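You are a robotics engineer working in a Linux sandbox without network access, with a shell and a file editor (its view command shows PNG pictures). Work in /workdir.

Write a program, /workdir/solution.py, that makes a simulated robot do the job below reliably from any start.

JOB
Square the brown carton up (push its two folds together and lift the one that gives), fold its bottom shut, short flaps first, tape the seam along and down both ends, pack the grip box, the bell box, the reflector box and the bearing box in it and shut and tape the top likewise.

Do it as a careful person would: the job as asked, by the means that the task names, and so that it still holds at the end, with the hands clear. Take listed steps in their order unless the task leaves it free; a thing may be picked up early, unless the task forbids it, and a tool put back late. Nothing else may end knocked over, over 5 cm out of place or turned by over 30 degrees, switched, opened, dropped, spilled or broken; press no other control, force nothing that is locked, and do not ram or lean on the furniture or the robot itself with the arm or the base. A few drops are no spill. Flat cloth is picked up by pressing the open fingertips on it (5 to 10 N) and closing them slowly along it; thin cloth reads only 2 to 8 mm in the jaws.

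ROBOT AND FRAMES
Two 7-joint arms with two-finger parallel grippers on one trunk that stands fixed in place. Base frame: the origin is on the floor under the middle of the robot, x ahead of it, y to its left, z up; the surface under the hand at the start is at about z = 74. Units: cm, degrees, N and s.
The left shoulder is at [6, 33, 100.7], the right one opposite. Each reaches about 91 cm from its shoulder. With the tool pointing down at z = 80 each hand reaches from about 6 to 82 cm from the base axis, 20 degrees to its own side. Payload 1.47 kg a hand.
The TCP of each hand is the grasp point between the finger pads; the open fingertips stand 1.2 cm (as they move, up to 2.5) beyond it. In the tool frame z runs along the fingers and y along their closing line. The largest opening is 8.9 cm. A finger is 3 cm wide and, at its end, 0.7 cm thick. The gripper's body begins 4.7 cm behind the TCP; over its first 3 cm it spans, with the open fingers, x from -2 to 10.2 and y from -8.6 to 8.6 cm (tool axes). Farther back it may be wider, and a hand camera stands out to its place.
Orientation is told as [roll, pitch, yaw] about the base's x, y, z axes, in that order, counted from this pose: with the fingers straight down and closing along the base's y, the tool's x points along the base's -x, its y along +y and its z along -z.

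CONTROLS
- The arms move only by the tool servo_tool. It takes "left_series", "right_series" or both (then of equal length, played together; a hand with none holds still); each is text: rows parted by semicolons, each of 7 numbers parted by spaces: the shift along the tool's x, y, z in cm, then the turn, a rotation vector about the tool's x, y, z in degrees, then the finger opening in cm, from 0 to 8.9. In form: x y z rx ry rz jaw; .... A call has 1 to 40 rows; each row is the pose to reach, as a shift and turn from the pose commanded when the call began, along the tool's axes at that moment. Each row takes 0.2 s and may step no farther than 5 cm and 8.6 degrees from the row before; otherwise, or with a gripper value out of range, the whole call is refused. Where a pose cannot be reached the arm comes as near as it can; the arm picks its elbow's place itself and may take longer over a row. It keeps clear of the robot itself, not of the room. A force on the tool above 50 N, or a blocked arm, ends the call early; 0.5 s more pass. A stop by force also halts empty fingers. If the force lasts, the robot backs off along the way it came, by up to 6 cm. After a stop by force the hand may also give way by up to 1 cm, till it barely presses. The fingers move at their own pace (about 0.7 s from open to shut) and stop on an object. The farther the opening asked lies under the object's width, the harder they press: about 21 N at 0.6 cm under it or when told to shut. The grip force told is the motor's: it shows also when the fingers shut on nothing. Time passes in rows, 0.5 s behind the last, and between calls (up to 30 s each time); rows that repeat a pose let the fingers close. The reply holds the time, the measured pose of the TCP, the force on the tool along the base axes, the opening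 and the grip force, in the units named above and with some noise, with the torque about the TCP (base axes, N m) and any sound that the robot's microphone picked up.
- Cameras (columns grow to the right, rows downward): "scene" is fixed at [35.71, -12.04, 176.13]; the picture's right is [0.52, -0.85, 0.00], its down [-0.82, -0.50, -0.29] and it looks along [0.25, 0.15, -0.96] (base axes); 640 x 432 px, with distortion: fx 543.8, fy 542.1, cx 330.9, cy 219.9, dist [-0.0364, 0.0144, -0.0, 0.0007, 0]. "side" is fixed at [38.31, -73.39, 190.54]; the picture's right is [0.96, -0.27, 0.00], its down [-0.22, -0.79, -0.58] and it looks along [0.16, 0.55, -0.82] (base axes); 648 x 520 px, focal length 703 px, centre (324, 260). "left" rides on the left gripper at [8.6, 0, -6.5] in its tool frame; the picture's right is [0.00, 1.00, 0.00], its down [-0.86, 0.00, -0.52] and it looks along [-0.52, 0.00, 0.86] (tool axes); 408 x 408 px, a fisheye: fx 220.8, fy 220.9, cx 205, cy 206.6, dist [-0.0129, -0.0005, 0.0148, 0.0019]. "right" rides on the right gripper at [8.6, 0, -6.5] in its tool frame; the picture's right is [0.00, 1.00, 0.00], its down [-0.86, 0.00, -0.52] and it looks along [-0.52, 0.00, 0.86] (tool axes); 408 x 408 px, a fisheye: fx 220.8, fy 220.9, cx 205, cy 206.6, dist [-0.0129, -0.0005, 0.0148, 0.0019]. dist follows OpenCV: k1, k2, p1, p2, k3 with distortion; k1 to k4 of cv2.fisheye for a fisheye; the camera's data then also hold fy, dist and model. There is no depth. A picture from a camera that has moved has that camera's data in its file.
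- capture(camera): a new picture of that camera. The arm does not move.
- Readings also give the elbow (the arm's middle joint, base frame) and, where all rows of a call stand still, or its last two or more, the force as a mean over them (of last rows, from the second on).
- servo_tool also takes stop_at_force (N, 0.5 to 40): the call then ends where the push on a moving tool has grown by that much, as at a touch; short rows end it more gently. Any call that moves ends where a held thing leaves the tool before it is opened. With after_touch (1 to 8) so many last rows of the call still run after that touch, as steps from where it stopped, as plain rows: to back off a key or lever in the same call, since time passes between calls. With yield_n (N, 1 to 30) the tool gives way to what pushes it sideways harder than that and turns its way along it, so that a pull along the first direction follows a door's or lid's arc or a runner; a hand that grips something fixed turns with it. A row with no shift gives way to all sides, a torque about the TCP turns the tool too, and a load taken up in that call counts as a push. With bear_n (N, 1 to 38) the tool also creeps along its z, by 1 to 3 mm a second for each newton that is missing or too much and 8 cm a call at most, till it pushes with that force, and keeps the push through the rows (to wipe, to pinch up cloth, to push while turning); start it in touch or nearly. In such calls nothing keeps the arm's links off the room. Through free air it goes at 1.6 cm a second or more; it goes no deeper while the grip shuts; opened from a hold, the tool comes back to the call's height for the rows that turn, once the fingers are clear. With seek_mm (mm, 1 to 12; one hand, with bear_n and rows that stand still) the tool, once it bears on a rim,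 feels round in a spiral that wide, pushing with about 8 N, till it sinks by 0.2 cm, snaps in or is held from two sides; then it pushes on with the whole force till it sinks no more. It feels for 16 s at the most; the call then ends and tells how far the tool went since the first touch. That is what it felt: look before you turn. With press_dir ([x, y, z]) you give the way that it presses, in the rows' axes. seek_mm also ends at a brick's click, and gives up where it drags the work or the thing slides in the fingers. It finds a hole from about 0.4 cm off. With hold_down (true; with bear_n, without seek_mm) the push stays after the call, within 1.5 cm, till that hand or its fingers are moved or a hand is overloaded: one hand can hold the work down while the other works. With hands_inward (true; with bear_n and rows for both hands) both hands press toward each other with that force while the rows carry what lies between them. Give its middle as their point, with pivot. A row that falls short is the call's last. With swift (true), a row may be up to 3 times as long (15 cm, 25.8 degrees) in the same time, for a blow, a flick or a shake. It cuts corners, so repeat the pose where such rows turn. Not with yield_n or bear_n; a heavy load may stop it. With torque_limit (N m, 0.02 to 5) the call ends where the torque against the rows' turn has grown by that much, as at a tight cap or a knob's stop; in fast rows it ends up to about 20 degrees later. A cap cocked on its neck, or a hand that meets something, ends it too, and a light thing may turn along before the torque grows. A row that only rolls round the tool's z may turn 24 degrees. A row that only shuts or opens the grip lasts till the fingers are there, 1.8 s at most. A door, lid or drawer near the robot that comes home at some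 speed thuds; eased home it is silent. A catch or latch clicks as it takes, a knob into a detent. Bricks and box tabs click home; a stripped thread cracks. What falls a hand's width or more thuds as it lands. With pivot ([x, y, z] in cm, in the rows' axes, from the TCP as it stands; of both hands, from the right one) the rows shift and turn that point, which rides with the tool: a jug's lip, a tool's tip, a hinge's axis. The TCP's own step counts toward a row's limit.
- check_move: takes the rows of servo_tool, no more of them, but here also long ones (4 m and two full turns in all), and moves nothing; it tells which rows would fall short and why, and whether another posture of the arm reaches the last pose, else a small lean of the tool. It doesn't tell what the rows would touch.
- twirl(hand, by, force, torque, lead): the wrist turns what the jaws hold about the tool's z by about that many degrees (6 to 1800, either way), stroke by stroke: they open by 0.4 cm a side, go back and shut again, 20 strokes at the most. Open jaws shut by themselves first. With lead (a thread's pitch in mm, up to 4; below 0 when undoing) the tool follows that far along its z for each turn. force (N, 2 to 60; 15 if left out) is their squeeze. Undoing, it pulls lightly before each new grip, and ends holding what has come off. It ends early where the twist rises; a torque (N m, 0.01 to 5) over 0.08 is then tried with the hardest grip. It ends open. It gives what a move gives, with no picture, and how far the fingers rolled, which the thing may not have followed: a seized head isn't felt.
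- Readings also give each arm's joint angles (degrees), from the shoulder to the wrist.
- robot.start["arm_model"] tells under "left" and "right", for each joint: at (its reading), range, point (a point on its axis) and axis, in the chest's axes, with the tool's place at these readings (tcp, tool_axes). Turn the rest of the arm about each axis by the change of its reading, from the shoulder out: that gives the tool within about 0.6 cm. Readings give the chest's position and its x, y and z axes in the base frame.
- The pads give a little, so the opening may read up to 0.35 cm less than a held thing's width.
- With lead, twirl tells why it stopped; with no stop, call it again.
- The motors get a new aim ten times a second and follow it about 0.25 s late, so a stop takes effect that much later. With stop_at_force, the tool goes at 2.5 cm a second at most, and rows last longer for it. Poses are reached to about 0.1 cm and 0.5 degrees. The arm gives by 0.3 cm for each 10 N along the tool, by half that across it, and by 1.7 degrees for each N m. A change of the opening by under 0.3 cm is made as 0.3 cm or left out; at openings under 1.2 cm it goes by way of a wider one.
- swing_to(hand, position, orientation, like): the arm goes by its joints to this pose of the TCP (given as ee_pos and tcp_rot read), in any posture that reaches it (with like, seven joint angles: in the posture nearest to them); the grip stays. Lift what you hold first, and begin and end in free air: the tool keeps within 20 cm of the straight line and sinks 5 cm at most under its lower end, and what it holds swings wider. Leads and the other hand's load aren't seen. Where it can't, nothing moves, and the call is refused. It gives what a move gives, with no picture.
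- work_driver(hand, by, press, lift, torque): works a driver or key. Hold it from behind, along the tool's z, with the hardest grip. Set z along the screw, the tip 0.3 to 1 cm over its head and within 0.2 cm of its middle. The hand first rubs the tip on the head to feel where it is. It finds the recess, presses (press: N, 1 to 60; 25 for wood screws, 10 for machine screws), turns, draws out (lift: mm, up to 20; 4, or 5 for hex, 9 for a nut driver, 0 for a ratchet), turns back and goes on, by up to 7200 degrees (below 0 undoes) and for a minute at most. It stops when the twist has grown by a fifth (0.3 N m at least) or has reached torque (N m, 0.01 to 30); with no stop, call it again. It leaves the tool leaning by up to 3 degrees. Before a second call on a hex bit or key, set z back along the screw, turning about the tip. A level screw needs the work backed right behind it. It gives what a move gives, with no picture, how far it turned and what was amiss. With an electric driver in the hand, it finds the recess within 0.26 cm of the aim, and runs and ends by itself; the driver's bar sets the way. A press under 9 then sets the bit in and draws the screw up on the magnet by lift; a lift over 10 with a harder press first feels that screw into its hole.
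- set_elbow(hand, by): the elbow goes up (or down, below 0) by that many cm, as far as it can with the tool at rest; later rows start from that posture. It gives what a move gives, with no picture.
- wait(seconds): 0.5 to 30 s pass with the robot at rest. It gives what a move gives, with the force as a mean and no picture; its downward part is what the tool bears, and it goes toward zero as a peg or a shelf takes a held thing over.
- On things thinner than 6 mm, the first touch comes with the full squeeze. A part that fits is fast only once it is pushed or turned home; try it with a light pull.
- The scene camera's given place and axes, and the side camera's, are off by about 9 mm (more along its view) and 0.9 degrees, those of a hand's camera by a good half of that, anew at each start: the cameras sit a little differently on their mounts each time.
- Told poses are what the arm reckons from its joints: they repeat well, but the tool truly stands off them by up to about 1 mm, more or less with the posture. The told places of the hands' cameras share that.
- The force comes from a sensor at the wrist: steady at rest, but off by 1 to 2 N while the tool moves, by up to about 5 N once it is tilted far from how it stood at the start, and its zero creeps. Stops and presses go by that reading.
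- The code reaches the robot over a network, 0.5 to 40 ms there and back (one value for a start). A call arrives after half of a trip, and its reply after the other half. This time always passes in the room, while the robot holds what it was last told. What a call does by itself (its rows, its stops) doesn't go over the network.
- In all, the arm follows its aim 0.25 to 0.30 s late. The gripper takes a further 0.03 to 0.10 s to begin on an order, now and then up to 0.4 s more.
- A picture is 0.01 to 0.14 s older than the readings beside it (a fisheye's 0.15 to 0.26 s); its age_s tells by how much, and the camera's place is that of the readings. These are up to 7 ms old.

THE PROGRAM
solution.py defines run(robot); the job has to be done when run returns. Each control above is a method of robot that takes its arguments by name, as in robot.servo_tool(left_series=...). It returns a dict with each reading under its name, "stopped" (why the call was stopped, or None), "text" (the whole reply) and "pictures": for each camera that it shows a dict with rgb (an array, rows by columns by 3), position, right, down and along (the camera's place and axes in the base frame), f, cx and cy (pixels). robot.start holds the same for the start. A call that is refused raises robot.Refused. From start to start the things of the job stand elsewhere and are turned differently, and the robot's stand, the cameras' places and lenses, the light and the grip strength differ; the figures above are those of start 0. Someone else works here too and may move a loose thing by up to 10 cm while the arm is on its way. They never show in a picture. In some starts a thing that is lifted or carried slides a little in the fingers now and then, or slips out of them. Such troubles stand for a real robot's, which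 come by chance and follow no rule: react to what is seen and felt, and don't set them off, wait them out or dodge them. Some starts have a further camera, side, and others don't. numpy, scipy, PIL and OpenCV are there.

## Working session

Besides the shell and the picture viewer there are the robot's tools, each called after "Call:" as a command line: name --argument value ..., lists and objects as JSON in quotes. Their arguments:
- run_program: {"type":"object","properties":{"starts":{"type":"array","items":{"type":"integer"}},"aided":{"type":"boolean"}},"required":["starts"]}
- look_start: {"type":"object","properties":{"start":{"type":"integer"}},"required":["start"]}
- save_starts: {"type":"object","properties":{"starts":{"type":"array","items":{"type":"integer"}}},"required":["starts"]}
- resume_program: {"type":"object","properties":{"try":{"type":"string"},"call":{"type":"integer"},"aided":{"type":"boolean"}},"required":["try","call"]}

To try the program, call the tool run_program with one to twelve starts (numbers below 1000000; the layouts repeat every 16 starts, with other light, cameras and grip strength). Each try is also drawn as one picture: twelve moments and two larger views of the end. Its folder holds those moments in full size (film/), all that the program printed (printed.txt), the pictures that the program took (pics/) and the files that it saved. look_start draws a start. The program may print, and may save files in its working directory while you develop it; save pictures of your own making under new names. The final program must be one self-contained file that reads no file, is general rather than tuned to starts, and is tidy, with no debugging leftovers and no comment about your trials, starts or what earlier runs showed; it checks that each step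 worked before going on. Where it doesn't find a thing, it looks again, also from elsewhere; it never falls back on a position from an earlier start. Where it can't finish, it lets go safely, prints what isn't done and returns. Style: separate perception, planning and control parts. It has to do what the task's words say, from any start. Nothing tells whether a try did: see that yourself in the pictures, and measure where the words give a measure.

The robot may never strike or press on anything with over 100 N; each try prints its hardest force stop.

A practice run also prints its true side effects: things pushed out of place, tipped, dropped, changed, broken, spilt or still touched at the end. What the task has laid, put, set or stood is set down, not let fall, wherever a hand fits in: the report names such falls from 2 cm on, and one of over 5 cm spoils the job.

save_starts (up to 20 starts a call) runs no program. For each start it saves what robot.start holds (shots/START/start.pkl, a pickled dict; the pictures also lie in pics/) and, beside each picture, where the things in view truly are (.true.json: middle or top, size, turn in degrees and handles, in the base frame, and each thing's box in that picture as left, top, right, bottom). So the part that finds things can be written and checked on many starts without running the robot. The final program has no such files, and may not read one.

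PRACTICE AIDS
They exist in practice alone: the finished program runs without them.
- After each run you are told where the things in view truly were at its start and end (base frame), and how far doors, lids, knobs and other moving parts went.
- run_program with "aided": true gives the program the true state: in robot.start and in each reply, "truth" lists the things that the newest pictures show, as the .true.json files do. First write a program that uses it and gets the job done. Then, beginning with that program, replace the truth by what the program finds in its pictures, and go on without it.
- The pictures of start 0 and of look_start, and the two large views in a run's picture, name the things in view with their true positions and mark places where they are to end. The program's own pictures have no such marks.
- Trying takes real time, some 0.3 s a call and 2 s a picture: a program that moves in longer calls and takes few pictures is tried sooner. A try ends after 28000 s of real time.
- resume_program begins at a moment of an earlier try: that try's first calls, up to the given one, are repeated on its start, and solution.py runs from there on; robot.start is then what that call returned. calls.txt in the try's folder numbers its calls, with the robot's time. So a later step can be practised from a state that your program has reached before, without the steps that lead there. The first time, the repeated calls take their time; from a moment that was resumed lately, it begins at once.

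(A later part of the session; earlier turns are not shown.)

```bash
cd /workdir; sed -n 1,330p dev/src/e_plan.py
```

```text
# ======================================================================================
# Planning: the hands' paths for each step
# ======================================================================================
# A plan maps the names of its stages to the poses of each hand in that stage. It is drawn up in the frame
# of the thing that is worked on. A carton's x runs along its long walls, to the end that the left hand takes.

def finger_length(jaw):
    """How far the fingertips stand beyond the TCP."""
    return math.sqrt(5.5 ** 2 - (jaw / 2 - 0.85) ** 2) - 2.95


def hand_points(jaw):
    """Points on the outside of a hand, in its tool frame."""
    tip, half = finger_length(jaw), jaw / 2
    link = [np.interp(jaw, (0, 5, 8.9), values) for values in ((5.1, 7.2, 8.4), (-3.7, -5.1, -6.8))]
    side = [(x, half + y, tip + z) for x in (-1.5, 1.5) for y, z in ((0.7, 0), (1.3, -1.2), (1.3, -4.3))]
    side += [(-0.8, *link), (0.8, *link), (-2, 4.7, -4.7), (3.3, 4.7, -4.7), (-3.2, 4.5, -12), (3.7, 4.5, -12),
             (-5.6, 1.6, -8), (-5.6, 1.6, -10), (-5.6, 1.6, -12), (9.3, 1.3, -6.5), (11, 1.3, -8.3), (-3, 3, -18),
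             (3, 3, -18), (-4, 4, -25), (4, 4, -25)]
    return np.vstack([side, np.multiply(side, [1, -1, 1])])


def touching(point, normal, R, jaw=0.0):
    """The pose in which the fingertips, centred over point, just touch the plane with that normal."""
    stand_off = 1.5 * abs(R[:, 0] @ normal) + (jaw / 2 + 0.65) * abs(R[:, 1] @ normal)
    return Pose(point + stand_off * normal - finger_length(jaw) * R[:, 2], R, jaw)


def leaning(toward, lean, camera):
    """Tool axes with the fingers down, the wrist leaning toward one side and the camera on another."""
    return axes_from(-Z * cos(lean) - toward * sin(lean), camera)


def tipped(pose, toward, angle):
    """The pose with its wrist tipped toward a side, about the pads."""
    R = rot(np.cross(Z, toward), angle) @ pose.R
    return Pose(pose.p + 1.5 * (pose.R[:, 2] - R[:, 2]), R, pose.jaw)


def both(pose_of, values):
    """A stage with pose_of(hand, *value) for each hand and value."""
    return {hand: [pose_of(hand, *value) for value in values] for hand in HANDS}


def one(hand, **stages):
    """A plan for one hand."""
    return {name: {hand: poses} for name, poses in stages.items()}


def plan_at(spot, plan):
    return {name: {hand: [spot.pose(pose) for pose in poses] for hand, poses in stage.items()}
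            for name, stage in plan.items()}


def paths_of(*plans):
    paths = {}
    for plan in plans:
        for stage in plan.values():
            for hand, poses in stage.items():
                paths.setdefault(hand, []).extend(poses)
    return paths


def offset(stage, shifts):
    return {hand: [shifted(pose, shifts[hand]) for pose in poses] for hand, poses in stage.items()}


def slide_plans(start, goal):
    """Two fingertips press on the flat carton and slide it from one spot to another (in the base frame)."""
    def plan(lean):
        def pose(hand, share, up):
            toward = heading(180 - 25 * SIDE[hand])
            point = start.toward(goal, share).point(vec(10 * SIDE[hand], 0, TABLE + 2 * CARD + up))
            return touching(point, Z, leaning(toward, lean, -toward))

        return {'over': both(pose, [(0, 11)]), 'near': both(pose, [(0, 1.5)]), 'press': both(pose, [(0, 0)]),
                'slide': both(pose, [(k, 0) for k in np.linspace(0, 1, 13)]), 'away': both(pose, [(1, 9)])}

    return [plan(lean) for lean in (10, 22, 34)]


def edge_pose(edge, out, lean):
    """Closed fingers that lean outward, with the inner edge of their tips at this place."""
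    R = leaning(out, lean, -Y)
    return Pose(edge + 0.65 * (out * cos(lean) - Z * sin(lean)) - finger_length(0) * R[:, 2], R, 0.0)


def stop_pose(fold, corner, push=0.0):
    """The left fingers as a stop at the carton's low fold; they lean away as the wall rises."""
    lean = np.interp(corner, (10, 30, 95), (4, 9, 45))
    height = np.interp(corner, (10, 30), (0.04, 0.12)) + 1.3 * sin(lean)
    return edge_pose(vec(fold + CARD * sin(min(corner, 90)) - push, 0, TABLE + height), X, lean)


def high_fold(fold, corner):
    return vec(fold - LONG - SHORT * cos(corner) - CARD * sin(corner), 0, TABLE + CARD + SHORT * sin(corner))


def lift_pose(fold, corner, push=0.0):
    """The right fingers against the fold that rises; at first their edge sits in the notch of its hinge."""
    below = np.interp(corner, (2, 30, 70), (0.07, 0.3, 1.2))
    return edge_pose(high_fold(fold, corner) + X * (push + below * min(cos(corner), 0)) - Z * below, -X, 15)


def cradle_pose(fold, corner, down=0.0, inward=0.0):
    """The right fingers astride the fold that rises, so that they can take it on past square."""
    jaw, lean = 5.0, np.interp(corner, (100, 150), (25, 8))
    R = leaning(-X, lean, -Y)
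    over = jaw / cos(lean) if corner < 90 - lean else jaw * (cos(lean) + sin(lean) * cos(corner) / sin(corner))
    tip = high_fold(fold, corner) + X * (max(over, 3.0) + inward) + Z * (CARD - down)
    return Pose(tip - jaw / 2 * (X * cos(lean) + Z * sin(lean)) - finger_length(jaw) * R[:, 2], R, jaw)


OPENING_SHIFT = 11.0


def opening_plan(rise=0.0, squeeze=1.8):
    """Pushes the flat carton's folds together and lifts the right one, while both move to the right."""
    def pose(hand, corner, push, up=0.0):
        fold = FOLD - OPENING_SHIFT * (1 - cos(min(corner, 90)))
        if hand == 'left':
            return shifted(stop_pose(fold, corner, push), up * Z)
        return shifted(lift_pose(fold, corner, push), (up + rise) * Z)

    def arc(corners):
        return both(pose, [(c, np.interp(c, (8, 15, 25, 70), (squeeze, 0.6, 0.2, 0))) for c in corners])

    back = [lift_pose(FOLD - OPENING_SHIFT, corner) for corner in steps(100, 30, 7)]
    return {'over': both(pose, [(2, -0.9, 11)]), 'near': both(pose, [(2, -0.9, 2)]), 'down': both(pose, [(2, -0.9)]),
            'push': both(pose, [(2, 1.0)]), 'give': arc([*steps(2, 20, 0.75), *steps(20, 44, 4)]),
            'undo': both(pose, [(corner, 0.6) for corner in steps(44, 2, 4)]), 'raise': arc(steps(44, 100, 4)),
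            'ease': {'right': back},
            'away': {'left': [shifted(pose('left', 100, -2), 10 * Z)], 'right': [shifted(back[-1], 9 * Z - 2 * X)]}}


def overbend_plan(fold, corner):
    """Bends the half open carton well past square, so that it springs back to square."""
    def pose(hand, angle):
        down = np.interp(angle, (50, 95, 110, 135), (0, 0.5, 0.5, 0.3))
        return stop_pose(fold, angle) if hand == 'left' else cradle_pose(fold, angle, down)

    def beside(gap, up):
        return {'left': [shifted(stop_pose(fold, corner, -gap), up * Z)],
                'right': [cradle_pose(fold, corner, -up, -gap)]}

    last = cradle_pose(fold, 88, -0.2)
    return {'over': beside(1.5, 10), 'near': beside(1.5, 3), 'down': beside(1, 0),
            'raise': both(pose, [(c,) for c in [corner, *steps(corner, 95, 4)]]),
            'leave': {'left': [shifted(pose('left', 95), shift) for shift in (vec(3, 0, 2), vec(9, 0, 16))]},
            'bend': {'right': [pose('right', c) for c in steps(95, 136, 4)]},
            'ease': {'right': [cradle_pose(fold, c, -0.2) for c in steps(132, 88, 4)]},
            'away': {'right': [shifted(last, 8 * Z - 4 * X)]}}


def squeeze_plans(blocks, attitude, out, half, grasp, firsts, cameras, angle=90, way=(HERE,) * 19):
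    """For each hand, its plans to squeeze the carton, turn it about the line between the hands and carry it a way.

    out is the left wall's normal and grasp a point of the carton on that line. A hand stands tilt degrees
    off the line, at first toward the direction that lies first degrees round from straight up.
    """
    def plan(hand, tilt, first, camera):
        def pose(step, gap, up):
            turn = rot(out, angle * step / last)
            normal, lean, axes = out * SIDE[hand], rot(out, first) @ turn @ Z, turn @ attitude
            R = axes_from(-normal * cos(tilt) - lean * sin(tilt), camera * lean)
            tips = (rest_height(blocks, axes) + up) * Z + axes @ grasp + normal * (half + gap)
            return way[step].pose(Pose(tips - finger_length(5) * R[:, 2] - 1.5 * camera * R[:, 0], R, 5.0))

        return one(hand, over=[pose(0, 3, 10)], near=[pose(0, 2, 0)], squeeze=[pose(0, -0.6, 0)],
                   turn=[pose(step, -0.6, 1.0) for step in range(len(way))],
                   lower=[pose(last, -0.6, 0)], loose=[pose(last, 2, 0)], away=[pose(last, 4, 10)])

    last = len(way) - 1
    return [[plan(hand, tilt, first, camera) for tilt in (35, 45) for first in firsts for camera in cameras[hand]]
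            for hand in HANDS]


def stand_up_plans():
    cameras = dict.fromkeys(HANDS, [-1])
    return squeeze_plans(carton_blocks(90), LYING, X, LONG / 2 + CARD, 0 * Z, (-45, -57, -66), cameras)


def flip_plans(attitude):
    """A quarter turn for the carton with one end shut; on its way, its open end points to the robot."""
    grasp, cameras = -2.2 * Z * (attitude is ON_END), {'left': [-1, 1], 'right': [-1]}
    return squeeze_plans(carton_blocks(90, (90,) * 4), attitude, -Y, SHORT / 2 + CARD, grasp, (-50, -62, -72), cameras)


def carry_plans(carton, way):
    """Carries the carton by its long walls along these spots (in the base frame)."""
    blocks, cameras = carton_blocks(90, lower=(carton.lower_flaps,) * 4), dict.fromkeys(HANDS, [-1])
    return squeeze_plans(blocks, carton.attitude, -Y, SHORT / 2 + CARD, 0 * Z, (0, -25, -45), cameras, 0, way)


def flap_pose(hinge, out, R, angle, radius=4.8, gap=0.0, inside=False):
    """Closed fingertips on a flap that has turned inward by angle about its hinge."""
    normal = (out * cos(angle) + Z * sin(angle)) * (-1 if inside else 1)
    return touching(hinge + (Z * cos(angle) - out * sin(angle)) * radius + normal * (CARD / 2 + gap), normal, R)


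def folding_plan(pose, start, end, back):
    """Both hands take their flaps from start to end and let them come back; pose(hand, angle, radius, gap)."""
    ease = both(pose, [(angle,) for angle in steps(end, back, 8)])
    return {'over': both(pose, [(start, 11, 2.5)]), 'near': both(pose, [(start, 4.8, 1.8)]),
            'fold': both(pose, [(angle,) for angle in steps(start - 15, end, 5)]), 'ease': ease,
            'away': {hand: [shifted(poses[-1], 8 * Z)] for hand, poses in ease.items()}}


def short_flap_plans(middle):
    """Bends the short flaps far in, so that they rest level. The first plan is for a carton that stands
    crosswise; in the others the right hand reaches over it to the far flap."""
    def plan(leans, twists, aside):
        def pose(hand, angle, *more):
            out = X * SIDE[hand]
            R = leaning(out, np.interp(angle, (0, 90, 150), leans[hand]), rot(Z, twists[hand]) @ out)
            R = rot(X, aside * SIDE[hand]) @ R
            return flap_pose(out * (LONG + CARD) / 2 + Z * (middle + SHORT_HINGE), out, R, angle, *more)
        return folding_plan(pose, 0, 151, 70)

    return [plan(dict.fromkeys(HANDS, (20, 25, 20)), dict.fromkeys(HANDS, 0), 0),
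            *[plan({'left': (25, 32, 22), 'right': leans}, {'left': 30, 'right': 0}, 8)
              for leans in ((-12, 0, 0), (-22, -5, -5), (-32, -10, -10))]]


def long_hinge(hand, middle):
    out = -Y * SIDE[hand]
    return out * (SHORT + CARD) / 2 + Z * (middle + LONG_HINGE), out


def long_flap_plans(middle, start):
    def plan(toward):
        def pose(hand, *more):
            hinge, out = long_hinge(hand, middle)
            return flap_pose(hinge, out, axes_from(-Z - 0.9 * out - toward[hand] * X, -X), *more)
        return folding_plan(pose, start, 95, 35)

    return [plan({'left': left, 'right': right}) for left, right in ((0, 0), (0.45, 0), (0.3, 0.3))]


def flare_plans(middle):
    """Bends the long flaps outward, which gives a hand room inside the carton."""
    def plan(toward):
        def pose(hand, angle, radius=5.5, gap=0.0):
            hinge, out = long_hinge(hand, middle)
            return flap_pose(hinge, out, axes_from(-Z - 0.5 * out - toward[hand] * X, -X), angle, radius, gap, True)
        ease = both(pose, [(angle,) for angle in steps(-105, -35, 8)])
        return {'over': both(pose, [(0, 11, 1.6)]), 'near': both(pose, [(0, 5.5, 2.3)]),
                'fold': both(pose, [(angle,) for angle in steps(20, -105, 5)]), 'ease': ease,
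                'away': {hand: [shifted(poses[-1], 8 * Z)] for hand, poses in ease.items()}}

    return [plan({'left': left, 'right': right}) for left, right in ((0, 0), (0.4, 0), (0.3, 0.3))]


def haul_plan(grasp, way, rise):
    """The right hand takes a thing by that grasp and slides it along these spots (in the base frame)."""
    over = shifted(grasp, -rise * grasp.R[:, 2])
    return one('right', over=[way[0].pose(over)], down=[way[0].pose(grasp)],
               slide=[spot.pose(grasp._replace(jaw=0.0)) for spot in way],
               away=[way[-1].pose(grasp), way[-1].pose(over)])


def carton_haul_plans(carton, way):
    """The standing carton is taken by its open long flap on the right hand's side."""
    hinge, out = long_hinge('right', carton.middle)
    along = Z * cos(carton.right_flap) - out * sin(carton.right_flap)
    return [haul_plan(Pose(hinge + along * (FLAP - 1.4), axes_from(-along, -X), 4.5), way, 7)]


def gun_drag_plans(way, hub, shoulder):
    """The right hand's shut fingertips press on the gun's hub and slide it along these spots (in the base frame)."""
    def plan(lean, turn):
        def pose(spot, up):
            toward = unit(level(shoulder - way[0].point(hub)))
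            return touching(spot.point(level(hub) + Z * (TABLE + GUN_HEIGHT + up)), Z,
                            leaning(toward, lean, rot(Z, turn) @ -toward))

        return one('right', over=[pose(way[0], 16)], near=[pose(way[0], 1.0)], press=[pose(way[0], 0.1)],
                   slide=[pose(spot, 0.1) for spot in way], away=[pose(way[-1], 16)])

    return [plan(lean, turn) for lean in (10, 25, 40) for turn in (0, 40, -40)]


def gun_haul_plans(way):
    return [haul_plan(Pose(vec(2.6, 0, TABLE + 3.1), leaning(-X, lean, camera), 5.0), way, 17)
            for lean in (0, 20) for camera in (X, -X)]


def gun_turning_plans(start, goal):
    """Turns the gun over from one spot to another (in the base frame).

    It swivels in the pads as the end of its handle is raised, is spun round as it hangs, and is laid down likewise.
    """
    def plan(first, spin):
        def pose(share, angle, lean=35, up=0.0):
            R = leaning(-X, lean, X) @ rot(Z, first + spin * share)
            pads = vec(ROLLER[0] + ROLLER_RADIUS, 0, TABLE + up) + rot(Y, angle) @ vec(-27, 0, 2.3 + 0.7 * share)
            return start.toward(goal, share).pose(Pose(pads - 1.3 * R[:, 2], R, 0.0))

        angles = np.linspace(0, 55, 12)
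        path = [*[pose(0, angle) for angle in angles], *[pose(k, 55, 0, 7) for k in np.linspace(0, 1, 7)],
                pose(1, 55, 35, 4), *[pose(1, angle) for angle in angles[::-1]]]
        grasp, release = path[0]._replace(jaw=5.0), path[-1]._replace(jaw=5.0)
        return one('right', over=[shifted(grasp, -17 * grasp.R[:, 2])], down=[grasp], slide=path,
                   away=[release, shifted(release, -17 * release.R[:, 2])])

    return [plan(first, spin) for first in (0, 180) for spin in (180, -180)]


def hold_plan(top, along, toward, jaw):
    """The left hand's open fingertips press both long flaps flat, its wrist leaning toward one side."""
    R = leaning(toward, 48, -toward)
    over, near, press = (touching(vec(along, 0, top + up) - toward, Z, R, jaw) for up in (11, 5.5, -1.7))
    return one('left', over=[over], near=[near], press=[press],
               away=[shifted(near, toward * 3 - 2 * Y), shifted(over, toward * 3 - 10 * Y)])


def first_hold_plans(top):
    """The fingers stand wide enough to land on the flaps while these still gape."""
    return [hold_plan(top, 5.5, heading(angle), 6.3 / cos(angle)) for angle in (-25, 0, -42, 20)]


def second_hold_plans(top):
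    return [hold_plan(top, -2.6, heading(angle), 6.0) for angle in (-65, -45, -85)]


# The right hand takes the gun by the front of its handle and at a slant, which gives the pads most leverage.
GRASP = Pose(vec(4.6, 0, 3.1), axes_from(-Z, X) @ rot(Y, 25), 0.0)
GUN_POINTS = np.array([(x + r * cos(a), y + r * sin(a), z) for x, y, r in ((*HUB[:2], ROLL_RADIUS), (*ROLLER[:2], 1.2))
```

```bash
cd /workdir; cat dev/src/i_job.py
```

```text
# ======================================================================================
# The job
# ======================================================================================

# The middles of the parts of the table that are searched first; nothing is done before a thing is seen.
CARTON_AREA, GUN_AREA, BOX_AREA = Spot(60, -15, 90), Spot(55, -45, 0), Spot(62, 15, 0)


class Job:
    """The steps of the job. Each is repeated, after a new look at the carton, until its test holds."""

    def __init__(self, robot):
        self.arms = Arms(robot)
        self.eyes = Eyes(self.arms)
        self.bench = self.planner = self.carton = self.work_spot = self.gun_home = None
        self.guesses, self.pictures = (), ()
        self.spots, self.handled, self.inside = {}, [], {}
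        self.slides, self.openings = 0, itertools.cycle(((-0.1, 32), (-0.15, 34), (0.05, 34), (-0.35, 34)))
        self.ends_taped = {'bottom': set(), 'top': set()}

    def steps(self):
        """Each step as its name, its test, its action and how often it may be tried."""
        def folded(carton):
            return min(carton.left_flap, carton.right_flap) > 25

        def shutting(end):
            return [(f'fold the short {end} flaps', lambda carton: carton.short_flaps > 0, self.fold_short_flaps, 5),
                    (f'fold the long {end} flaps', folded, self.fold_long_flaps, 6),
                    (f'tape the {end}', lambda _: self.is_taped(end), lambda: self.tape(end), 12)]

        bottom, top = shutting('bottom'), shutting('top')
        return [('find the things', lambda carton: carton is not None, self.survey, 3),
                ('square the carton up', lambda carton: carton.corner > 82, self.square_up, 12),
                ('stand the carton up', lambda carton: carton.attitude is STANDING, self.stand_up, 3),
                bottom[0], ('turn the carton lengthwise', self.is_at_work_spot, self.move_to_work_spot, 4), *bottom[1:],
                ('turn the carton over', lambda carton: carton.lower_flaps > 0, self.turn_over, 7),
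                ('spread the top flaps', lambda carton: carton.is_flared, self.flare, 5),
                *[(f'pack the {box.name}', lambda _, box=box: self.is_packed(box), lambda box=box: self.pack(box), 8)
                  for box in BOXES],
                *top]

    def run(self):
        """Takes the steps in their order; whatever ends the job, the hands are cleared and what is left is told."""
        steps = self.steps()
        for n, (name, *step) in enumerate(steps):
            if DEV.skip(self, n, name): continue  #DEV
            try:
                self.achieve(name, *step)
            except Exception as why:
                if not isinstance(why, Failed): traceback.print_exc()  #DEV
                print(f'Stopped: {why}. Not done: {", ".join(name for name, *_ in steps[n:])}.')
                break
        else:
            print('The carton is packed and taped.')
        self.arms.withdraw()

    def achieve(self, name, test, action, tries):
        """Tries the action till the test holds; a carton that has strayed from its work spot is brought back first."""
        for attempt in range(tries):
            if test(self.observe()):
                return
            strayed = self.work_spot and not self.gun_home and self.carton.spot.apart(self.work_spot) > 5
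            try:
                (self.move_to_work_spot if strayed and attempt % 3 < 2 else action)()
            except Failed as why:
                print(f'Trying to {name}: {why}.')
                DEV.failed(self)  #DEV
                self.arms.withdraw()
        if not test(self.observe()):
            raise Failed(f'could not {name}')

    def observe(self):
        """The carton; it is looked for anew after each action that may have changed it, and so is the gun."""
        if self.guesses:
            self.carton, self.pictures = self.eyes.find_carton(self.guesses)
            if self.carton.is_flared and self.handled:
                self.inside = self.eyes.look_inside(self.carton, self.handled)
            self.guesses = ()
        if self.gun_home:
            spot, side = self.find_gun()
            if side > 0 and spot.facing(self.gun_home.yaw, 360).apart(self.gun_home) < 3.5:
                self.gun_home = None
        return self.carton

    def approach(self, plan, *outcomes):
        """Brings the hands over the carton for a plan, after which it may be as in one of the outcomes."""
        self.guesses = (self.carton,)
        paths = paths_of(plan)
        self.arms.enter(paths)
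        self.confirm_carton(paths)
        self.arms.tare(*paths)
        self.guesses = (*outcomes, self.carton)

    def confirm_carton(self, hands):
        return self.eyes.confirm(hands, self.carton.spot, lambda pictures: fit_carton(pictures, self.carton))

    def survey(self):
        """Finds the carton, the gun and the boxes, and maps what else stands on the table."""
        for pictures in self.eyes.overviews():
            fit = fit_carton(pictures, FLAT_CARTON.at(CARTON_AREA), 35, 90)
            print('  survey', fit)  #DEV
            if fit.is_sure(0.4):
                break
        else:
            raise Failed('the carton is not found')
        carton, pictures = self.eyes.calibrate(FLAT_CARTON.at(fit.spot.facing(90)), pictures)
        self.bench = Bench(pictures[:2], carton.spot)
        self.planner = Planner(self.arms.models, self.bench)
        self.spots = {'tape gun': GUN_AREA, **{box.name: BOX_AREA for box in BOXES}}
        self.find_gun(pictures[1:2])
        for box in BOXES:
            self.find_box(box, pictures[:1] + pictures[2:5])
        self.bench.note_tray(np.median([self.spots[box.name] for box in BOXES], 0))
        self.carton = carton
        DEV.carton(carton, None, pictures[:2])  #DEV

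    def locate(self, name, hand, fit_in, pictures):
        """Finds a thing in these pictures, if any are given, or else in new ones, and notes its spot."""
        fit = pictures and fit_in(pictures, 30)
        if fit: print('  survey', name, np.round(fit.values, 1), round(fit.share, 2), fit.count, DEV.true(name))  #DEV
        if not (fit and fit.is_sure(0.5)):
            fit = self.eyes.find(name, hand, self.spots[name], fit_in)
        self.spots[name] = fit.spot
        return fit

    def find_gun(self, pictures=()):
        """The gun's spot and the side that it lies on; once it has been handled, that may be either."""
        near, sides = self.spots['tape gun'], (1, -1) if self.gun_home else (1,)
        fit = self.locate('tape gun', 'right', lambda shots, reach: fit_gun(shots, near, reach, 180, sides), pictures)
        self.bench.note_gun(fit.spot, fit.values[3])
        return fit.spot, fit.values[3]

    def find_box(self, box, pictures=()):
        """The box, with its size as it now lies, and its spot."""
        near = self.spots[box.name]
        fit = self.locate(box.name, 'left', lambda shots, reach: fit_box(shots, box, near, reach=reach), pictures)
        box = box._replace(size=fit.values[3:])
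        self.bench.note_box(box, fit.spot)
        return box, fit.spot

    def square_up(self):
        """The next move toward a square carton: sliding it to where there is room, opening it or bending it further."""
        if self.carton.corner > 15:
            return self.overbend()
        goal = self.planner.opening_spot(self.carton.spot, 1.5 * 2 ** self.slides)
        return self.open_up(*next(self.openings)) if goal == self.carton.spot else self.slide(goal)

    def slide(self, goal):
        plan = self.planner.choose(slide_plans(self.carton.spot, goal), HERE)
        self.approach(plan, self.carton.at(goal))
        self.slides += 1
        self.drag(plan, 9)

    def drag(self, plan, force):
        """Presses the fingertips on a thing and slides it over the table."""
        arms, hands = self.arms, list(plan['press'])
        arms.feel_in(plan['near'])
        arms.move(0.5, rest=3, **plan['press'])
        shifts = arms.press(force, dict.fromkeys(hands, -Z), 2.0, 0.035)
        lag = {hand: arms.lag(hand) for hand in hands}
        arms.move(0.8, rest=2, **offset(plan['slide'], shifts))
        print('    slid', arms.load('left'), arms.load('right'), *[arms.lag(h) - lag[h] for h in hands])  #DEV
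        arms.move(0.3, rest=2, **{hand: shifted(arms.aim[hand], level(arms.lag(hand) - lag[hand])) for hand in hands})
        arms.move(1.5, **plan['away'])

    def open_up(self, rise, force):
        """Pushes the folds together with that force and lifts one; rise sets how high the fingers take it."""
        spot, arms = self.carton.spot, self.arms
        plan = self.planner.choose([opening_plan(rise)], spot)
        half_open = spot.point(X * (FOLD - OPENING_SHIFT - LONG / 2 - SHORT / 2 * cos(30)))
        self.approach(plan, self.carton._replace(x=half_open[0], y=half_open[1], corner=30))
        arms.move(**plan['near'])
        arms.feel_in(plan['down'], 9)
        arms.move(0.3, rest=3, **plan['push'])
        shifts = arms.press(force, {hand: -SIDE[hand] * heading(spot.yaw) for hand in HANDS}, 3.0)
        squeeze = 1.0 + np.linalg.norm(shifts['left'] - shifts['right']) / 2
        arms.move(rest=2, **plan_at(spot, opening_plan(rise, squeeze))['give'])
        print('    gave', rise, force, arms.load('left'), arms.load('right'))  #DEV
        if np.linalg.norm(arms.load('right')) > 7.8:
            arms.move(**plan['undo'])
            arms.move(0.5, **plan['down'])
            raise Failed('the fold does not give')
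        if np.linalg.norm(arms.load('right')) < 1.5:
            raise Failed('the fingers have slipped off the fold')
        arms.move(**plan['raise'])
        print('    raised', arms.load('left'), arms.load('right'))  #DEV
        arms.move(**plan['ease'])
        arms.move(**plan['away'])

    def overbend(self):
        """Bends the half open carton past square and holds it there, so that it stays square."""
        carton, arms = self.carton, self.arms
        fold = LONG / 2 + SHORT / 2 * cos(carton.corner)
        plan = self.planner.choose([overbend_plan(fold, carton.corner)], carton.spot)
        square = carton.spot.point(X * (fold - LONG / 2))
        self.approach(plan, carton._replace(x=square[0], y=square[1], corner=90))
        arms.move(**plan['near'])
        arms.feel_in(plan['down'], 9)
        for stage in ('raise', 'leave', 'bend'):
            arms.move(1.5, **plan[stage])
            print('   ', stage, arms.load('left'), arms.load('right'))  #DEV
        arms.wait(15)
        arms.move(**plan['ease'])
        arms.move(**plan['away'])

    def squeeze(self, plans, spot, outcome):
        """Squeezes the carton between both hands, moves it and sets it down."""
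        left, right = (self.planner.choose(options, spot) for options in plans)
        plan, arms = {name: left[name] | right[name] for name in left}, self.arms
        self.approach(plan, outcome)
        arms.feel_in(plan['near'])
        arms.move(0.4, rest=3, **plan['squeeze'])
        print('    squeeze', arms.load('left'), arms.load('right'))  #DEV
        if np.linalg.norm(arms.load('left') - arms.load('right')) < 4:
            arms.move(**plan['near'])
            raise Failed('the carton is not between the hands')
        arms.move(1.5, **plan['turn'])
        print('    turned', arms.load('left'), arms.load('right'))  #DEV
        arms.move(0.25, rest=1, **plan['lower'])
        arms.move(0.5, **plan['loose'])
        arms.move(**plan['away'])

    def stand_up(self):
        self.squeeze(stand_up_plans(), self.carton.spot, self.carton._replace(attitude=STANDING, corner=90))

    def turn_over(self):
        """One of the two quarter turns that bring the taped end underneath."""
        carton = self.carton
        if carton.attitude is STANDING:
            outcome = carton.with_flaps(90, 90)._replace(attitude=ON_END)
        else:
            outcome = carton.with_flaps(0, 0)._replace(attitude=STANDING, lower_flaps=90)
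        self.squeeze(flip_plans(carton.attitude), carton.spot, outcome)

    def bend_flaps(self, plans, outcome, hold, jam=None):
        """Bends two flaps, holds them there so that they take a set, and lets them come back."""
        plan, arms = self.planner.choose(plans, self.carton.spot), self.arms
        self.approach(plan, outcome)
        arms.feel_in(plan['near'])
        jammed = arms.move(rest=2, touch=jam, **plan['fold'])
        print('    folded', jammed, arms.load('left'), arms.load('right'))  #DEV
        if jammed:
            arms.move(1.0, **plan['near'])
            arms.move(**plan['over'])
            return False
        arms.wait(hold)
        arms.move(**plan['ease'])
        arms.move(**plan['away'])
        return True

    def fold_short_flaps(self):
        self.bend_flaps(short_flap_plans(self.carton.middle), self.carton._replace(short_flaps=88), 20)

    def fold_long_flaps(self):
        carton = self.carton
        plans = long_flap_plans(carton.middle, min(carton.left_flap, carton.right_flap, 0))
        if not self.bend_flaps(plans, carton.with_flaps(88, 50), 15, jam=14):
            print('The long flaps catch on the short ones, which are bent down again.')
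            self.observe()
            self.fold_short_flaps()

    def flare(self):
        self.bend_flaps(flare_plans(self.carton.middle), self.carton.with_flaps(0, -FLARE), 10)

    def is_at_work_spot(self, carton):
        return self.work_spot is not None and carton.spot.apart(self.work_spot) < 2.5

    def haul(self, plan):
        """Shuts the right hand on a thing, takes it along its path and lets it go."""
        arms = self.arms
        arms.feel_in(plan['down'])
        arms.grip(right=0.0)
        print('    pinch', arms.width('right'))  #DEV
        try:
            if arms.width('right') < 0.15:
                raise Failed('there is nothing between the fingers')
            if arms.move(1.0, 4, rest=2, touch=12, **plan['slide']):
                raise Failed('something is in the way')
        finally:
            arms.grip(right=plan['down']['right'][0].jaw)
        arms.move(**plan['away'])

    def move_to_work_spot(self):
        """Brings the carton to the spot where it is taped and packed, by an open flap or else by its walls."""
        carton, planner = self.carton, self.planner
        self.work_spot = self.work_spot or planner.work_spot(carton.spot, self.spots)
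        way = planner.way(carton.spot, self.work_spot, rectangle(LONG + 1, SHORT + 1), 3)
        if carton.right_flap < 10:
            plan = planner.choose(carton_haul_plans(carton, way), HERE)
            self.approach(plan, carton.at(self.work_spot))
            self.haul(plan)
        else:
            self.squeeze(carry_plans(carton, way), HERE, carton.at(self.work_spot))

    def return_gun(self):
        """Brings a gun that has strayed one move nearer to how it lay when it was taken."""
        plan, self.spots['tape gun'] = self.planner.gun_return(*self.find_gun(), self.gun_home, self.carton)
        self.guesses = (self.carton,)
        self.arms.enter(paths_of(plan))
        self.arms.tare('right')
        return self.drag(plan, 12) if 'press' in plan else self.haul(plan)

    def is_taped(self, end):
        """Whether tape has run off the roll down both ends and is seen along the seam, and the gun is back."""
        if len(self.ends_taped[end]) == 2: print('  cover', seam_cover(self.pictures, self.carton)); DEV.ends(self)  #DEV
        return not self.gun_home and len(self.ends_taped[end]) == 2 and seam_cover(self.pictures, self.carton) > 0.85

    def tape(self, end):
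        """Takes the gun, tapes the seam at the carton's upper end and lays the gun down again."""
        if self.gun_home:
            return self.return_gun()
        carton, planner, arms = self.carton, self.planner, self.arms
        spot, top = carton.spot, top_of(carton.middle)
        (gun_spot, _), plans = self.find_gun(), tape_plans(top)
        choice = planner.rank(plans, spot, held=HELD_GUN, ignore=['tape gun'])
        plan, last_pitch = plan_at(spot, plans[choice]), LAST_PITCHES[choice]
        taking = planner.taking(gun_spot, carton, plan)
        second_hold = planner.choose(second_hold_plans(top), spot)
        first_hold = planner.choose(first_hold_plans(top), spot, then=[second_hold])
        self.guesses = (carton,)
        arms.park()
        arms.turn_for('left', paths_of(first_hold, second_hold)['left'])
        arms.enter(paths_of(taking, plan))
        self.eyes.confirm(['right'], gun_spot, lambda pictures: fit_gun(pictures, gun_spot), 360)
        arms.tare('right')
        gun, self.gun_home = TapeGun(arms, self.eyes, taking), gun_spot
        try:
            gun.take()
            arms.move(4.5, 8, rest=2, **first_hold['over'])
            self.confirm_carton(['left'])
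            gun.weigh(plan['beside']['right'], (last_pitch, FIRST_PITCH))
            self.guesses = (carton.with_flaps(90, 90), carton)
            self.draw_tape(gun, plan, tape_track(top, last_pitch), first_hold, second_hold)
        except Failed:
            with contextlib.suppress(Failed):
                gun.back_off()
            arms.withdraw(['left'])
            raise
        finally:
            self.ends_taped[end] |= gun.ends_taped
            gun.put_back()

    def draw_tape(self, gun, plan, track, first_hold, second_hold):
        """Draws the gun along the track; the left hand holds the carton first ahead of it and then behind it."""
        spot, (first, seam, edge, last) = self.carton.spot, track
        self.hold_down(first_hold)
        gun.check_hold()
        gun.move(plan['near']['right'])
        gun.roll(spot, first)
        self.let_up(first_hold)
        gun.roll(spot, seam)
        self.hold_down(second_hold)
        gun.glide(spot, edge)
        gun.roll(spot, last)
        gun.move(plan['away']['right'], 1.0)
        self.let_up(second_hold)

    def hold_down(self, plan):
        """The left hand presses both long flaps flat."""
        arms = self.arms
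        arms.move(4.5, 8, rest=2, **plan['over'])
        arms.tare('left')
        arms.move(**plan['near'])
        if arms.move(0.5, rest=3, touch=30, **plan['press']):
            raise Failed('the long flaps do not go down')
        arms.press(15, {'left': -Z}, 1.5)

    def let_up(self, plan):
        self.arms.move(1.0, **plan['near'])
        self.arms.move(**plan['away'])
        self.arms.park(['left'])

    def is_packed(self, box):
        """Whether the box is seen in the carton, and at its end of it if it belongs there."""
        home = SLOTS[box.name].home
        return box.name in self.inside and (not home or self.inside[box.name].centre[0] / home > 0.9)

    def pack(self, box):
        return self.push(box) if box.name in self.inside else self.bring(box)

    def bring(self, usual):
        """Picks a box up and sets it down in the carton; if that fails, it is set down where it was."""
        self.guesses = (self.carton,)
        arms, (box, spot) = self.arms, self.find_box(usual)
        pick, put = self.planner.packing(box, spot, self.inside.values(), self.carton)
        arms.enter(paths_of(pick, plan_at(self.carton.spot, put)))
        seen = self.eyes.confirm(['left'], spot, lambda pictures: fit_box(pictures, box, spot),
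                                 90 if box.size[0] == box.size[1] else 180)
        pick = {name: offset(stage, {'left': seen.centre - spot.centre}) for name, stage in pick.items()}
        arms.move(**pick['near'])
        arms.feel_in(pick['down'])
        try:
            arms.grip(left=0.0)
            self.check_grip(box)
            self.handled += [usual] * all(other is not usual for other in self.handled)
            arms.move(2.0, **pick['lift'])
            self.check_grip(box)
            arms.move(rest=2, **plan_at(self.carton.spot, put)['above'])
            self.check_grip(box)
            put = plan_at(self.confirm_carton(['left']), put)
            self.lower(box, put)
        except Failed:
            if arms.width('left') > 1 and arms.pose('left').p[2] > TABLE + 12:
                arms.move(left=pick['lift']['left'][::-1])
                arms.move(1.0, touch=4, left=shifted(pick['lift']['left'][0], -3.5 * Z))
            arms.grip(left=pick['down']['left'][0].jaw)
            raise
        arms.grip(left=put['rise']['left'][0].jaw)
        self.bench.forget(box.name)
        arms.move(1.0, **put['rise'])
        arms.move(2.0, **put['away'])

    def check_grip(self, box):
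        print('    width', self.arms.width('left'))  #DEV
        if abs(self.arms.width('left') - box.size[1]) > 0.6:
            raise Failed('it is not between the fingers')

    def lower(self, box, put):
        """Lowers the held box till it is felt to stand on the carton's floor."""
        arms = self.arms
        try:
            arms.move(2.0, **put['inside'])
            arms.move(1.0, touch=4, **offset(put['set'], {'left': -0.8 * Z}))
            print('    set', arms.pose('left').p - put['set']['left'][0].p)  #DEV
            self.check_grip(box)
            if arms.pose('left').p[2] > put['set']['left'][0].p[2] + 1.9:
                raise Failed('it met something on its way down')
        except Failed:
            arms.move(2.0, **put['above'])
            raise

    def push(self, box):
        """Pushes a box along the carton's floor to its end."""
        arms, plans = self.arms, push_plans(self.inside[box.name], SLOTS[box.name].home)
        plan = self.planner.choose(plans, self.carton.spot, ignore=self.bench.layers)
        self.approach(plan)
        arms.move(2.0, **plan['near'])
        arms.feel_in(plan['down'])
        arms.move(0.6, touch=6, **plan['push'])
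        arms.move(1.5, **plan['away'])


def run(robot):
    DEV.begin(robot)  #DEV
    Job(robot).run()
```

```bash
cd /workdir; cat dev/src/f_rig.py dev/src/z_dev.py; cat dev/mk3.py
```

```text
# ======================================================================================
# Control: moving the arms
# ======================================================================================

GIVE = 0.08


def is_harmless(why):
    """Whether a move may go on after it has ended early for this reason."""
    short = re.search(r'short by ([\d.]+) cm and ([\d.]+) degrees', why)
    return 'left the tool' in why or bool(short and float(short[1]) < 1.2 and float(short[2]) < 7)


class Arms:
    """Moves the two hands through poses given in the base frame and keeps their latest readings."""

    def __init__(self, robot):
        self.robot, self.state = robot, robot.start
        self.models = {hand: ArmModel(hand, robot.start) for hand in HANDS}
        self.aim = {hand: self.pose(hand) for hand in HANDS}
        self.zero = {hand: self.force(hand) for hand in HANDS}
        self.sounds = []

    def pose(self, hand):
        R = Rotation.from_euler('xyz', self.state[hand + '_tcp_rot'], degrees=True).as_matrix() @ TOOL_DOWN
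        return Pose(vec(*self.state[hand + '_ee_pos']), R, min(8.8, max(0.0, self.width(hand))))

    def width(self, hand):
        return self.state[hand + '_gripper_width']

    def force(self, hand):
        return vec(*self.state[hand + '_wrist_force'])

    def tare(self, *hands):
        self.zero.update({hand: self.force(hand) for hand in hands})

    def load(self, hand):
        """The force on a hand since it was last tared."""
        return self.force(hand) - self.zero[hand]

    def lag(self, hand):
        """How far the load holds a hand back from its aim."""
        return self.aim[hand].p - self.pose(hand).p

    def _take(self, reply):
        self.state = reply
        for line in reply['text'].splitlines():
            if line.startswith('heard:'):
                self.sounds += [word.strip() for word in line[len('heard:'):].split(',')]

    def _call(self, rows, touch):
        """One servo_tool call; a hand without rows is told to keep its aim, and so its push."""
        count = max(map(len, rows.values()))
        series = {}
        for hand, start in self.aim.items():
            numbers = [(*(start.R.T @ (row.p - start.p)), *turn_between(start.R, row.R), row.jaw)
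                       for row in rows.get(hand, [start] * count)]
            series[hand + '_series'] = '; '.join(' '.join(f'{v:.4f}' for v in row) for row in numbers)
        try:
            self._take(self.robot.servo_tool(**series, **({'stop_at_force': touch} if touch else {})))
        except self.robot.Refused as refusal:
            raise Failed(f'a move is refused ({refusal})') from refusal
        short = [line for line in self.state['text'].splitlines() if 'out of reach' in line]
        why = self.state['stopped'] or (short[0] if short else None)
        self.aim.update({hand: path[-1] for hand, path in rows.items()})
        if why:
            print('    stop:', why[:200], *([[self.state[h + '_joint angles'] for h in HANDS]] if short or 'limit' in why else []))  #DEV
            self.aim.update({hand: self.pose(hand)._replace(jaw=self.aim[hand].jaw)
                             for hand in (HANDS if self.state['stopped'] else rows)})
        return why

    def move(self, stride=3.0, twist=7.0, rest=0, touch=None, **poses):
        """Moves each named hand in straight lines through its poses, then rests for some rows.

        With touch, it stops where the push has grown by so many newtons and returns True.
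        """
        poses = {hand: [path] if isinstance(path, Pose) else list(path) for hand, path in poses.items()}
        poses = {hand: [self.models[hand].within_reach(pose, -0.6) for pose in path] for hand, path in poses.items()}
        rows = {hand: path + path[-1:] * rest for hand, path in between(self.aim, poses, stride, twist).items()}
        ends = self.aim | {hand: path[-1] for hand, path in poses.items()}
        for _ in range(40):
            if not any(rows.values()):
                return False
            why = self._call({hand: path[:40] for hand, path in rows.items()}, touch)
            if why and 'as much as was asked' in why:
                return True
            if why and not is_harmless(why):
                raise Failed(why)
            done = max(1, int(re.search(r'row (\d+)', why)[1])) if why else 40
            rows = {hand: path[done:] for hand, path in rows.items()}
            if self.state['stopped']:
                count = max(1, *map(len, rows.values()))
                rows = {hand: rows.get(hand) or [end] * count for hand, end in ends.items()}
            if why:
                rows = between(self.aim, rows, stride, twist)
        raise Failed('a hand does not get to where it is sent')

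    def feel_in(self, stage, touch=6.0):
        """Goes through a stage in which nothing ought to be met."""
        if self.move(stride=1.0, rest=1, touch=touch, **stage):
            raise Failed('a hand met something on its way in')

    def press(self, force, ways, limit, give=GIVE):
        """Moves each hand along its way until it pushes with that force; gives the shift of each."""
        gone = dict.fromkeys(ways, 0.0)
        for _ in range(12):
            lack = {hand: force + self.load(hand) @ way for hand, way in ways.items()}
            print('    press', force, np.round(list(lack.values()), 1), np.round(list(gone.values()), 2))  #DEV
            if max(map(abs, lack.values())) < 0.8 + 0.08 * force:
                return {hand: gone[hand] * way for hand, way in ways.items()}
            step = {hand: np.clip(lack[hand] * give, -0.6, 0.6) for hand in ways}
            gone = {hand: gone[hand] + step[hand] for hand in ways}
            if max(map(abs, gone.values())) > limit:
                break
            self.move(0.3, rest=3, **{hand: shifted(self.aim[hand], step[hand] * way) for hand, way in ways.items()})
        raise Failed('the hands do not feel what they should press on')

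    def grip(self, **jaws):
        self.move(rest=4, **{hand: self.aim[hand]._replace(jaw=jaw) for hand, jaw in jaws.items()})

    def wait(self, seconds):
        """Lets time pass; both hands keep their push."""
        self.move(rest=round(seconds / 0.2), **self.aim)

    def park(self, hands=HANDS):
        goals = {hand: parked(hand, self.aim[hand]) for hand in hands}
        if any(span(self.aim[hand], goal, 2, 8) > 1 for hand, goal in goals.items()):
            self.move(4.5, 8, **goals)

    def turn_for(self, hand, path):
        """Turns a parked hand to the path's first orientation, in a posture that lasts through the path."""
        first = parked(hand, path[0])
        joints, _ = self.models[hand].posture(path, self.state[hand + '_joint angles'])
        if self.models[hand].debug[-1] > 2: print('    POSTURE', hand, self.models[hand].debug)  #DEV
        angles = Rotation.from_matrix(first.R @ TOOL_DOWN.T).as_euler('xyz', degrees=True)
        for _ in range(2):
            try:
                self._take(self.robot.swing_to(hand=hand, position=first.p.round(3).tolist(),
                                               orientation=angles.round(3).tolist(), like=joints.round(1).tolist()))
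            except self.robot.Refused:
                print('    SWING REFUSED')  #DEV
                self.move(4.5, 8, **{hand: first})
            else:
                reached = self.pose(hand) if self.state['stopped'] else first
                self.aim[hand] = reached._replace(jaw=self.aim[hand].jaw)
                return

    def enter(self, paths, busy=()):
        """Brings the hands to the start of their paths by way of the parking places; busy hands stay."""
        self.park([hand for hand in HANDS if hand not in busy])
        for hand, path in paths.items():
            self.turn_for(hand, path)
        self.move(4.5, 8, rest=2, **{hand: path[0] for hand, path in paths.items()})

    def withdraw(self, hands=HANDS):
        """Draws empty hands back along their fingers and up, wherever they were left."""
        low = [hand for hand in hands if self.aim[hand].p[2] < TABLE + 27]
        for shift in (lambda aim: -2.5 * aim.R[:, 2], lambda aim: Z * max(0, TABLE + 28 - aim.p[2])):
            for hand in low:
                with contextlib.suppress(Failed):
                    self.move(1.5, touch=15, **{hand: shifted(self.aim[hand], shift(self.aim[hand]))})
        for hand in hands:
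            with contextlib.suppress(Failed):
                self.park([hand])


import pickle, zlib, base64, time, os, traceback
np.set_printoptions(precision=2, suppress=True, linewidth=170)
RESUME = None
STOP = 99
ENDS = 0
class Dev:
    def begin(s, robot):
        s.robot, s.calls, s.T, s.n, s.ns, s.ncart = robot, 0, {}, 0, 0, 0
        s.blob = pickle.loads(zlib.decompress(base64.b64decode(RESUME))) if RESUME else None
        if s.blob:
            s.calls = s.blob['calls']
            for k, v in s.blob['start'].items():
                if k not in robot.start: robot.start[k] = v
        s.start = {k: robot.start[k] for k in ('arm_model', 'chest position', 'chest axes')}
        s.take(robot.start)
        for name in ('servo_tool', 'swing_to', 'capture', 'wait', 'check_move'):
            def wrapped(f=getattr(robot, name), **k):
                s.calls += 1
                if s.calls > 1500: raise SystemError('call budget')
                r = f(**k); s.take(r); return r
            setattr(robot, name, wrapped)
    def take(s, r):
        for t in r.get('truth') or []: s.T[t['name']] = t
        s.clock = r.get('clock', getattr(s, 'clock', 0))
    def true(s, name):
        t = s.T.get(name) or s.T.get('red ' + name)
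        return '' if not t else f"TRUE {t.get('handles', [t.get('centre')])[0]} {t.get('yaw')} tilt {t.get('tilt')}"
    def shot(s, hand, data, eyes):
        s.last = {**data, 'rgb': np.asarray(data['rgb'])}
        s.ns += 1
        ok, png = cv2.imencode('.png', s.last['rgb'][..., ::-1])
        pickle.dump((s.calls, hand, {**s.last, 'rgb': png}, eyes.mounts[hand].copy(), eyes.arms.pose(hand)[:], list(s.T.values())), open('shots.pkl', 'ab'))
    def carton(s, guess, fit, pictures):
        c = guess if fit is None else Carton(*fit.values, *guess[6:])
        ims = []
        for P in pictures:
            im = np.clip(P.rgb * 120, 0, 255).astype(np.uint8)[..., ::-1].copy(); blocks = c.blocks()
            keep, px, n = outline(P, blocks, edge_marks(blocks, 0.7)); off = colour_edges(P, CARTON_TINT, px, n, 4)
            for p, o in zip(px, off): cv2.circle(im, tuple(np.round(p).astype(int).tolist()), 1, (0, 255, 0) if abs(o) < 1.3 else (255, 0, 255), -1)
            ims.append(im[:320])
        cv2.imwrite(f'fit_{s.calls:04d}.jpg', np.hstack(ims))
        i = s.T.get('brown carton inside')
        if i: print('     TRUE', i.get('top') or i.get('centre'), i.get('yaw'), ' '.join(f"{''.join(w[0] for w in k.split()[2:])}={t['now']:.0f}" for k, t in sorted(s.T.items()) if k.startswith('brown') and 'now' in t))
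    def gun(s, arms):
        t = s.T.get('red tape gun')
        if not t: return ''
        h = arms.pose('right'); A = h.R @ GRASP.R.T; o = h.p - A @ GRASP.p
        a, b = (vec(*t['handles'][0]) - o) @ A, (vec(*t['centre']) - o) @ A
        return f'TRUE handle {a} centre {b} pitch {-math.degrees(math.atan2(b[2] - a[2], b[0] - a[0])):.1f}'
    def roller(s, gun, spot):
        h = gun.arms.pose('right'); A = h.R @ GRASP.R.T; o = h.p - A @ GRASP.p
        return 'at ' + str((h.p + A @ (gun.slip[:3] + rot(Y, gun.slip[3]) @ (ROLLER - GRASP.p)) - spot.centre) @ rot(Z, spot.yaw))
    def failed(s, job):
        import sys
        print('     in', ' > '.join(f'{f.name}:{f.lineno}' for f in traceback.extract_tb(sys.exc_info()[2])[1:]), 'call', s.calls)
        s.robot.capture(camera='scene')
    def local(s, name):
        t, i = s.T.get(name), s.T.get('brown carton inside')
        if not (t and i): return ''
        return f"TRUE {(vec(*t['centre']) - vec(*(i.get('top') or i.get('centre')))) @ rot(Z, wrap(i['yaw'], 180) + 180)} tilt {t.get('tilt')}"
    def ends(s, job):
        if not ENDS or getattr(s, 'ends_at', None) == job.carton[:3]: return
        s.ends_at = job.carton[:3]; c = job.carton; top = top_of(c.middle)
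        R = leaning(X, 12, -X)
        job.eyes.look(left=c.spot.pose(Pose(vec(-18, -2, top + 15) - R @ CAMERA_IN_TOOL, R, 8.8)))
        job.eyes.look(left=c.spot.pose(view_pose(vec(22, -10, top + 14), vec(8, 0, top - 2), Z)))
    def skip(s, job, n, name):
        if s.blob and n < s.blob['n']: return True
        if s.blob and n == s.blob['n']:
            b = s.blob; tup = lambda c: c and Carton(*c[:8], {0: STANDING, 1: LYING, 2: ON_END}[c[8]])
            job.carton, job.guesses = tup(b['carton']), tuple(map(tup, b['guesses']))
            job.spots = {k: Spot(*v) for k, v in b['spots'].items()}; job.ends_taped = b.get('ends', job.ends_taped); job.handled = [x for x in BOXES if x.name in b.get('handled', ())]; job.inside = {k: Block(*v) for k, v in b.get('inside', {}).items()}
            job.eyes.casts = b.get('casts', {})
            job.work_spot = b['work'] and Spot(*b['work'])
            for h in HANDS: job.eyes.mounts[h][:] = b['mounts'][h]; job.arms.aim[h] = Pose(*b['aim'][h])
            job.bench = Bench.__new__(Bench); B = job.bench
            B.ground = np.dstack([np.moveaxis(np.indices(B.SIZE), 0, -1) * B.CELL + B.CORNER, np.full(B.SIZE, TABLE)])
            B.edge, B.coloured, B.layers = b['edge'], b['coloured'], {}
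            for k, (h, m) in b['layers'].items(): B._lay(k, h, m, 1)
            job.planner = Planner(job.arms.models, B)
            if b.get('gun_home'):
                job.gun_home = Spot(*b['gun_home'])
                for h in HANDS: job.arms.aim[h] = job.arms.pose(h)
        if n >= STOP: return True
        print(f'=== {n} {name}: call {s.calls} clock {s.clock} cpu {time.process_time():.0f}')
        if job.bench:
            tup = lambda c: c and (*c[:8], 0 if c.attitude is STANDING else 1 if c.attitude is LYING else 2)
            B = job.bench
            b = dict(n=n, calls=s.calls, start=s.start, carton=tup(job.carton), guesses=[tup(g) for g in job.guesses],
                     spots={k: v[:] for k, v in job.spots.items()}, ends=job.ends_taped, handled=[x.name for x in job.handled], inside={k: v[:] for k, v in job.inside.items()}, work=job.work_spot and job.work_spot[:],
                     mounts=job.eyes.mounts, casts=job.eyes.casts, aim={h: a[:] for h, a in job.arms.aim.items()}, edge=B.edge, coloured=B.coloured,
                     layers={k: (h, d <= 0) for k, (h, d) in B.layers.items()})
            open(f'state_{n:02d}.txt', 'wb').write(base64.b64encode(zlib.compress(pickle.dumps(b))))
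            if n == 1 and hasattr(B, 'rgb'):
                im = np.clip(B.rgb * 120, 0, 255).astype(np.uint8)[..., ::-1].copy()
                for k, (h, d) in B.layers.items():
                    cs = cv2.findContours((d <= 0).astype(np.uint8), cv2.RETR_EXTERNAL, cv2.CHAIN_APPROX_NONE)[0]
                    cv2.drawContours(im, cs, -1, {'board': (255, 0, 0), 'other things': (255, 0, 255), 'tray': (0, 255, 255)}.get(k, (0, 255, 0)), 1)
                im[int((B.edge - B.CORNER[0]) / B.CELL)] = (0, 0, 255)
                cv2.imwrite('bench.png', im[::-1, ::-1])
        return False
DEV = Dev()
import builtins
def print(*a, **k):
    if not hasattr(DEV, 'robot'): return builtins.print(*a, **k)
    with open('log.txt', 'a') as f: builtins.print(*a, **k, file=f)
    if str(a[0]).startswith(('Trying', 'Stopped', 'The ')): builtins.print(str(a[0])[:160])
#!/usr/bin/env python
"""mk3.py [final] [stop=N] [from=RUNDIR:N]"""
import sys,re,glob,pickle,zlib,base64,py_compile
S='/workdir/dev/src/'
s=''.join(open(S+f+'.py').read() for f in ('a_geo','b_model','c_see','d_kin','e_plan','f_rig','g_eyes','h_gun','i_job'))
A=dict(a.split('=') if '=' in a else (a,1) for a in sys.argv[1:])
if 'final' in A:
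    s=''.join(l for l in s.splitlines(True) if not l.rstrip().endswith('#DEV'))
else:
    s+=open(S+'z_dev.py').read()
    if 'stop' in A: s=s.replace('STOP = 99','STOP = '+A['stop'])
    if 'from' in A:
        r,n=A['from'].split(':'); d=glob.glob(f'/workdir/runs/{r}*')[0]; b=open(f'{d}/state_{int(n):02d}.txt').read()
        s=s.replace('RESUME = None',f'RESUME = {b!r}'); print('try',d.split('/')[-1],'call',pickle.loads(zlib.decompress(base64.b64decode(b)))['calls'])
out=A.get('out','/workdir/solution.py')
open(out,'w').write(s); py_compile.compile(out,doraise=True); print('ok',len(s.splitlines()),'lines')
```

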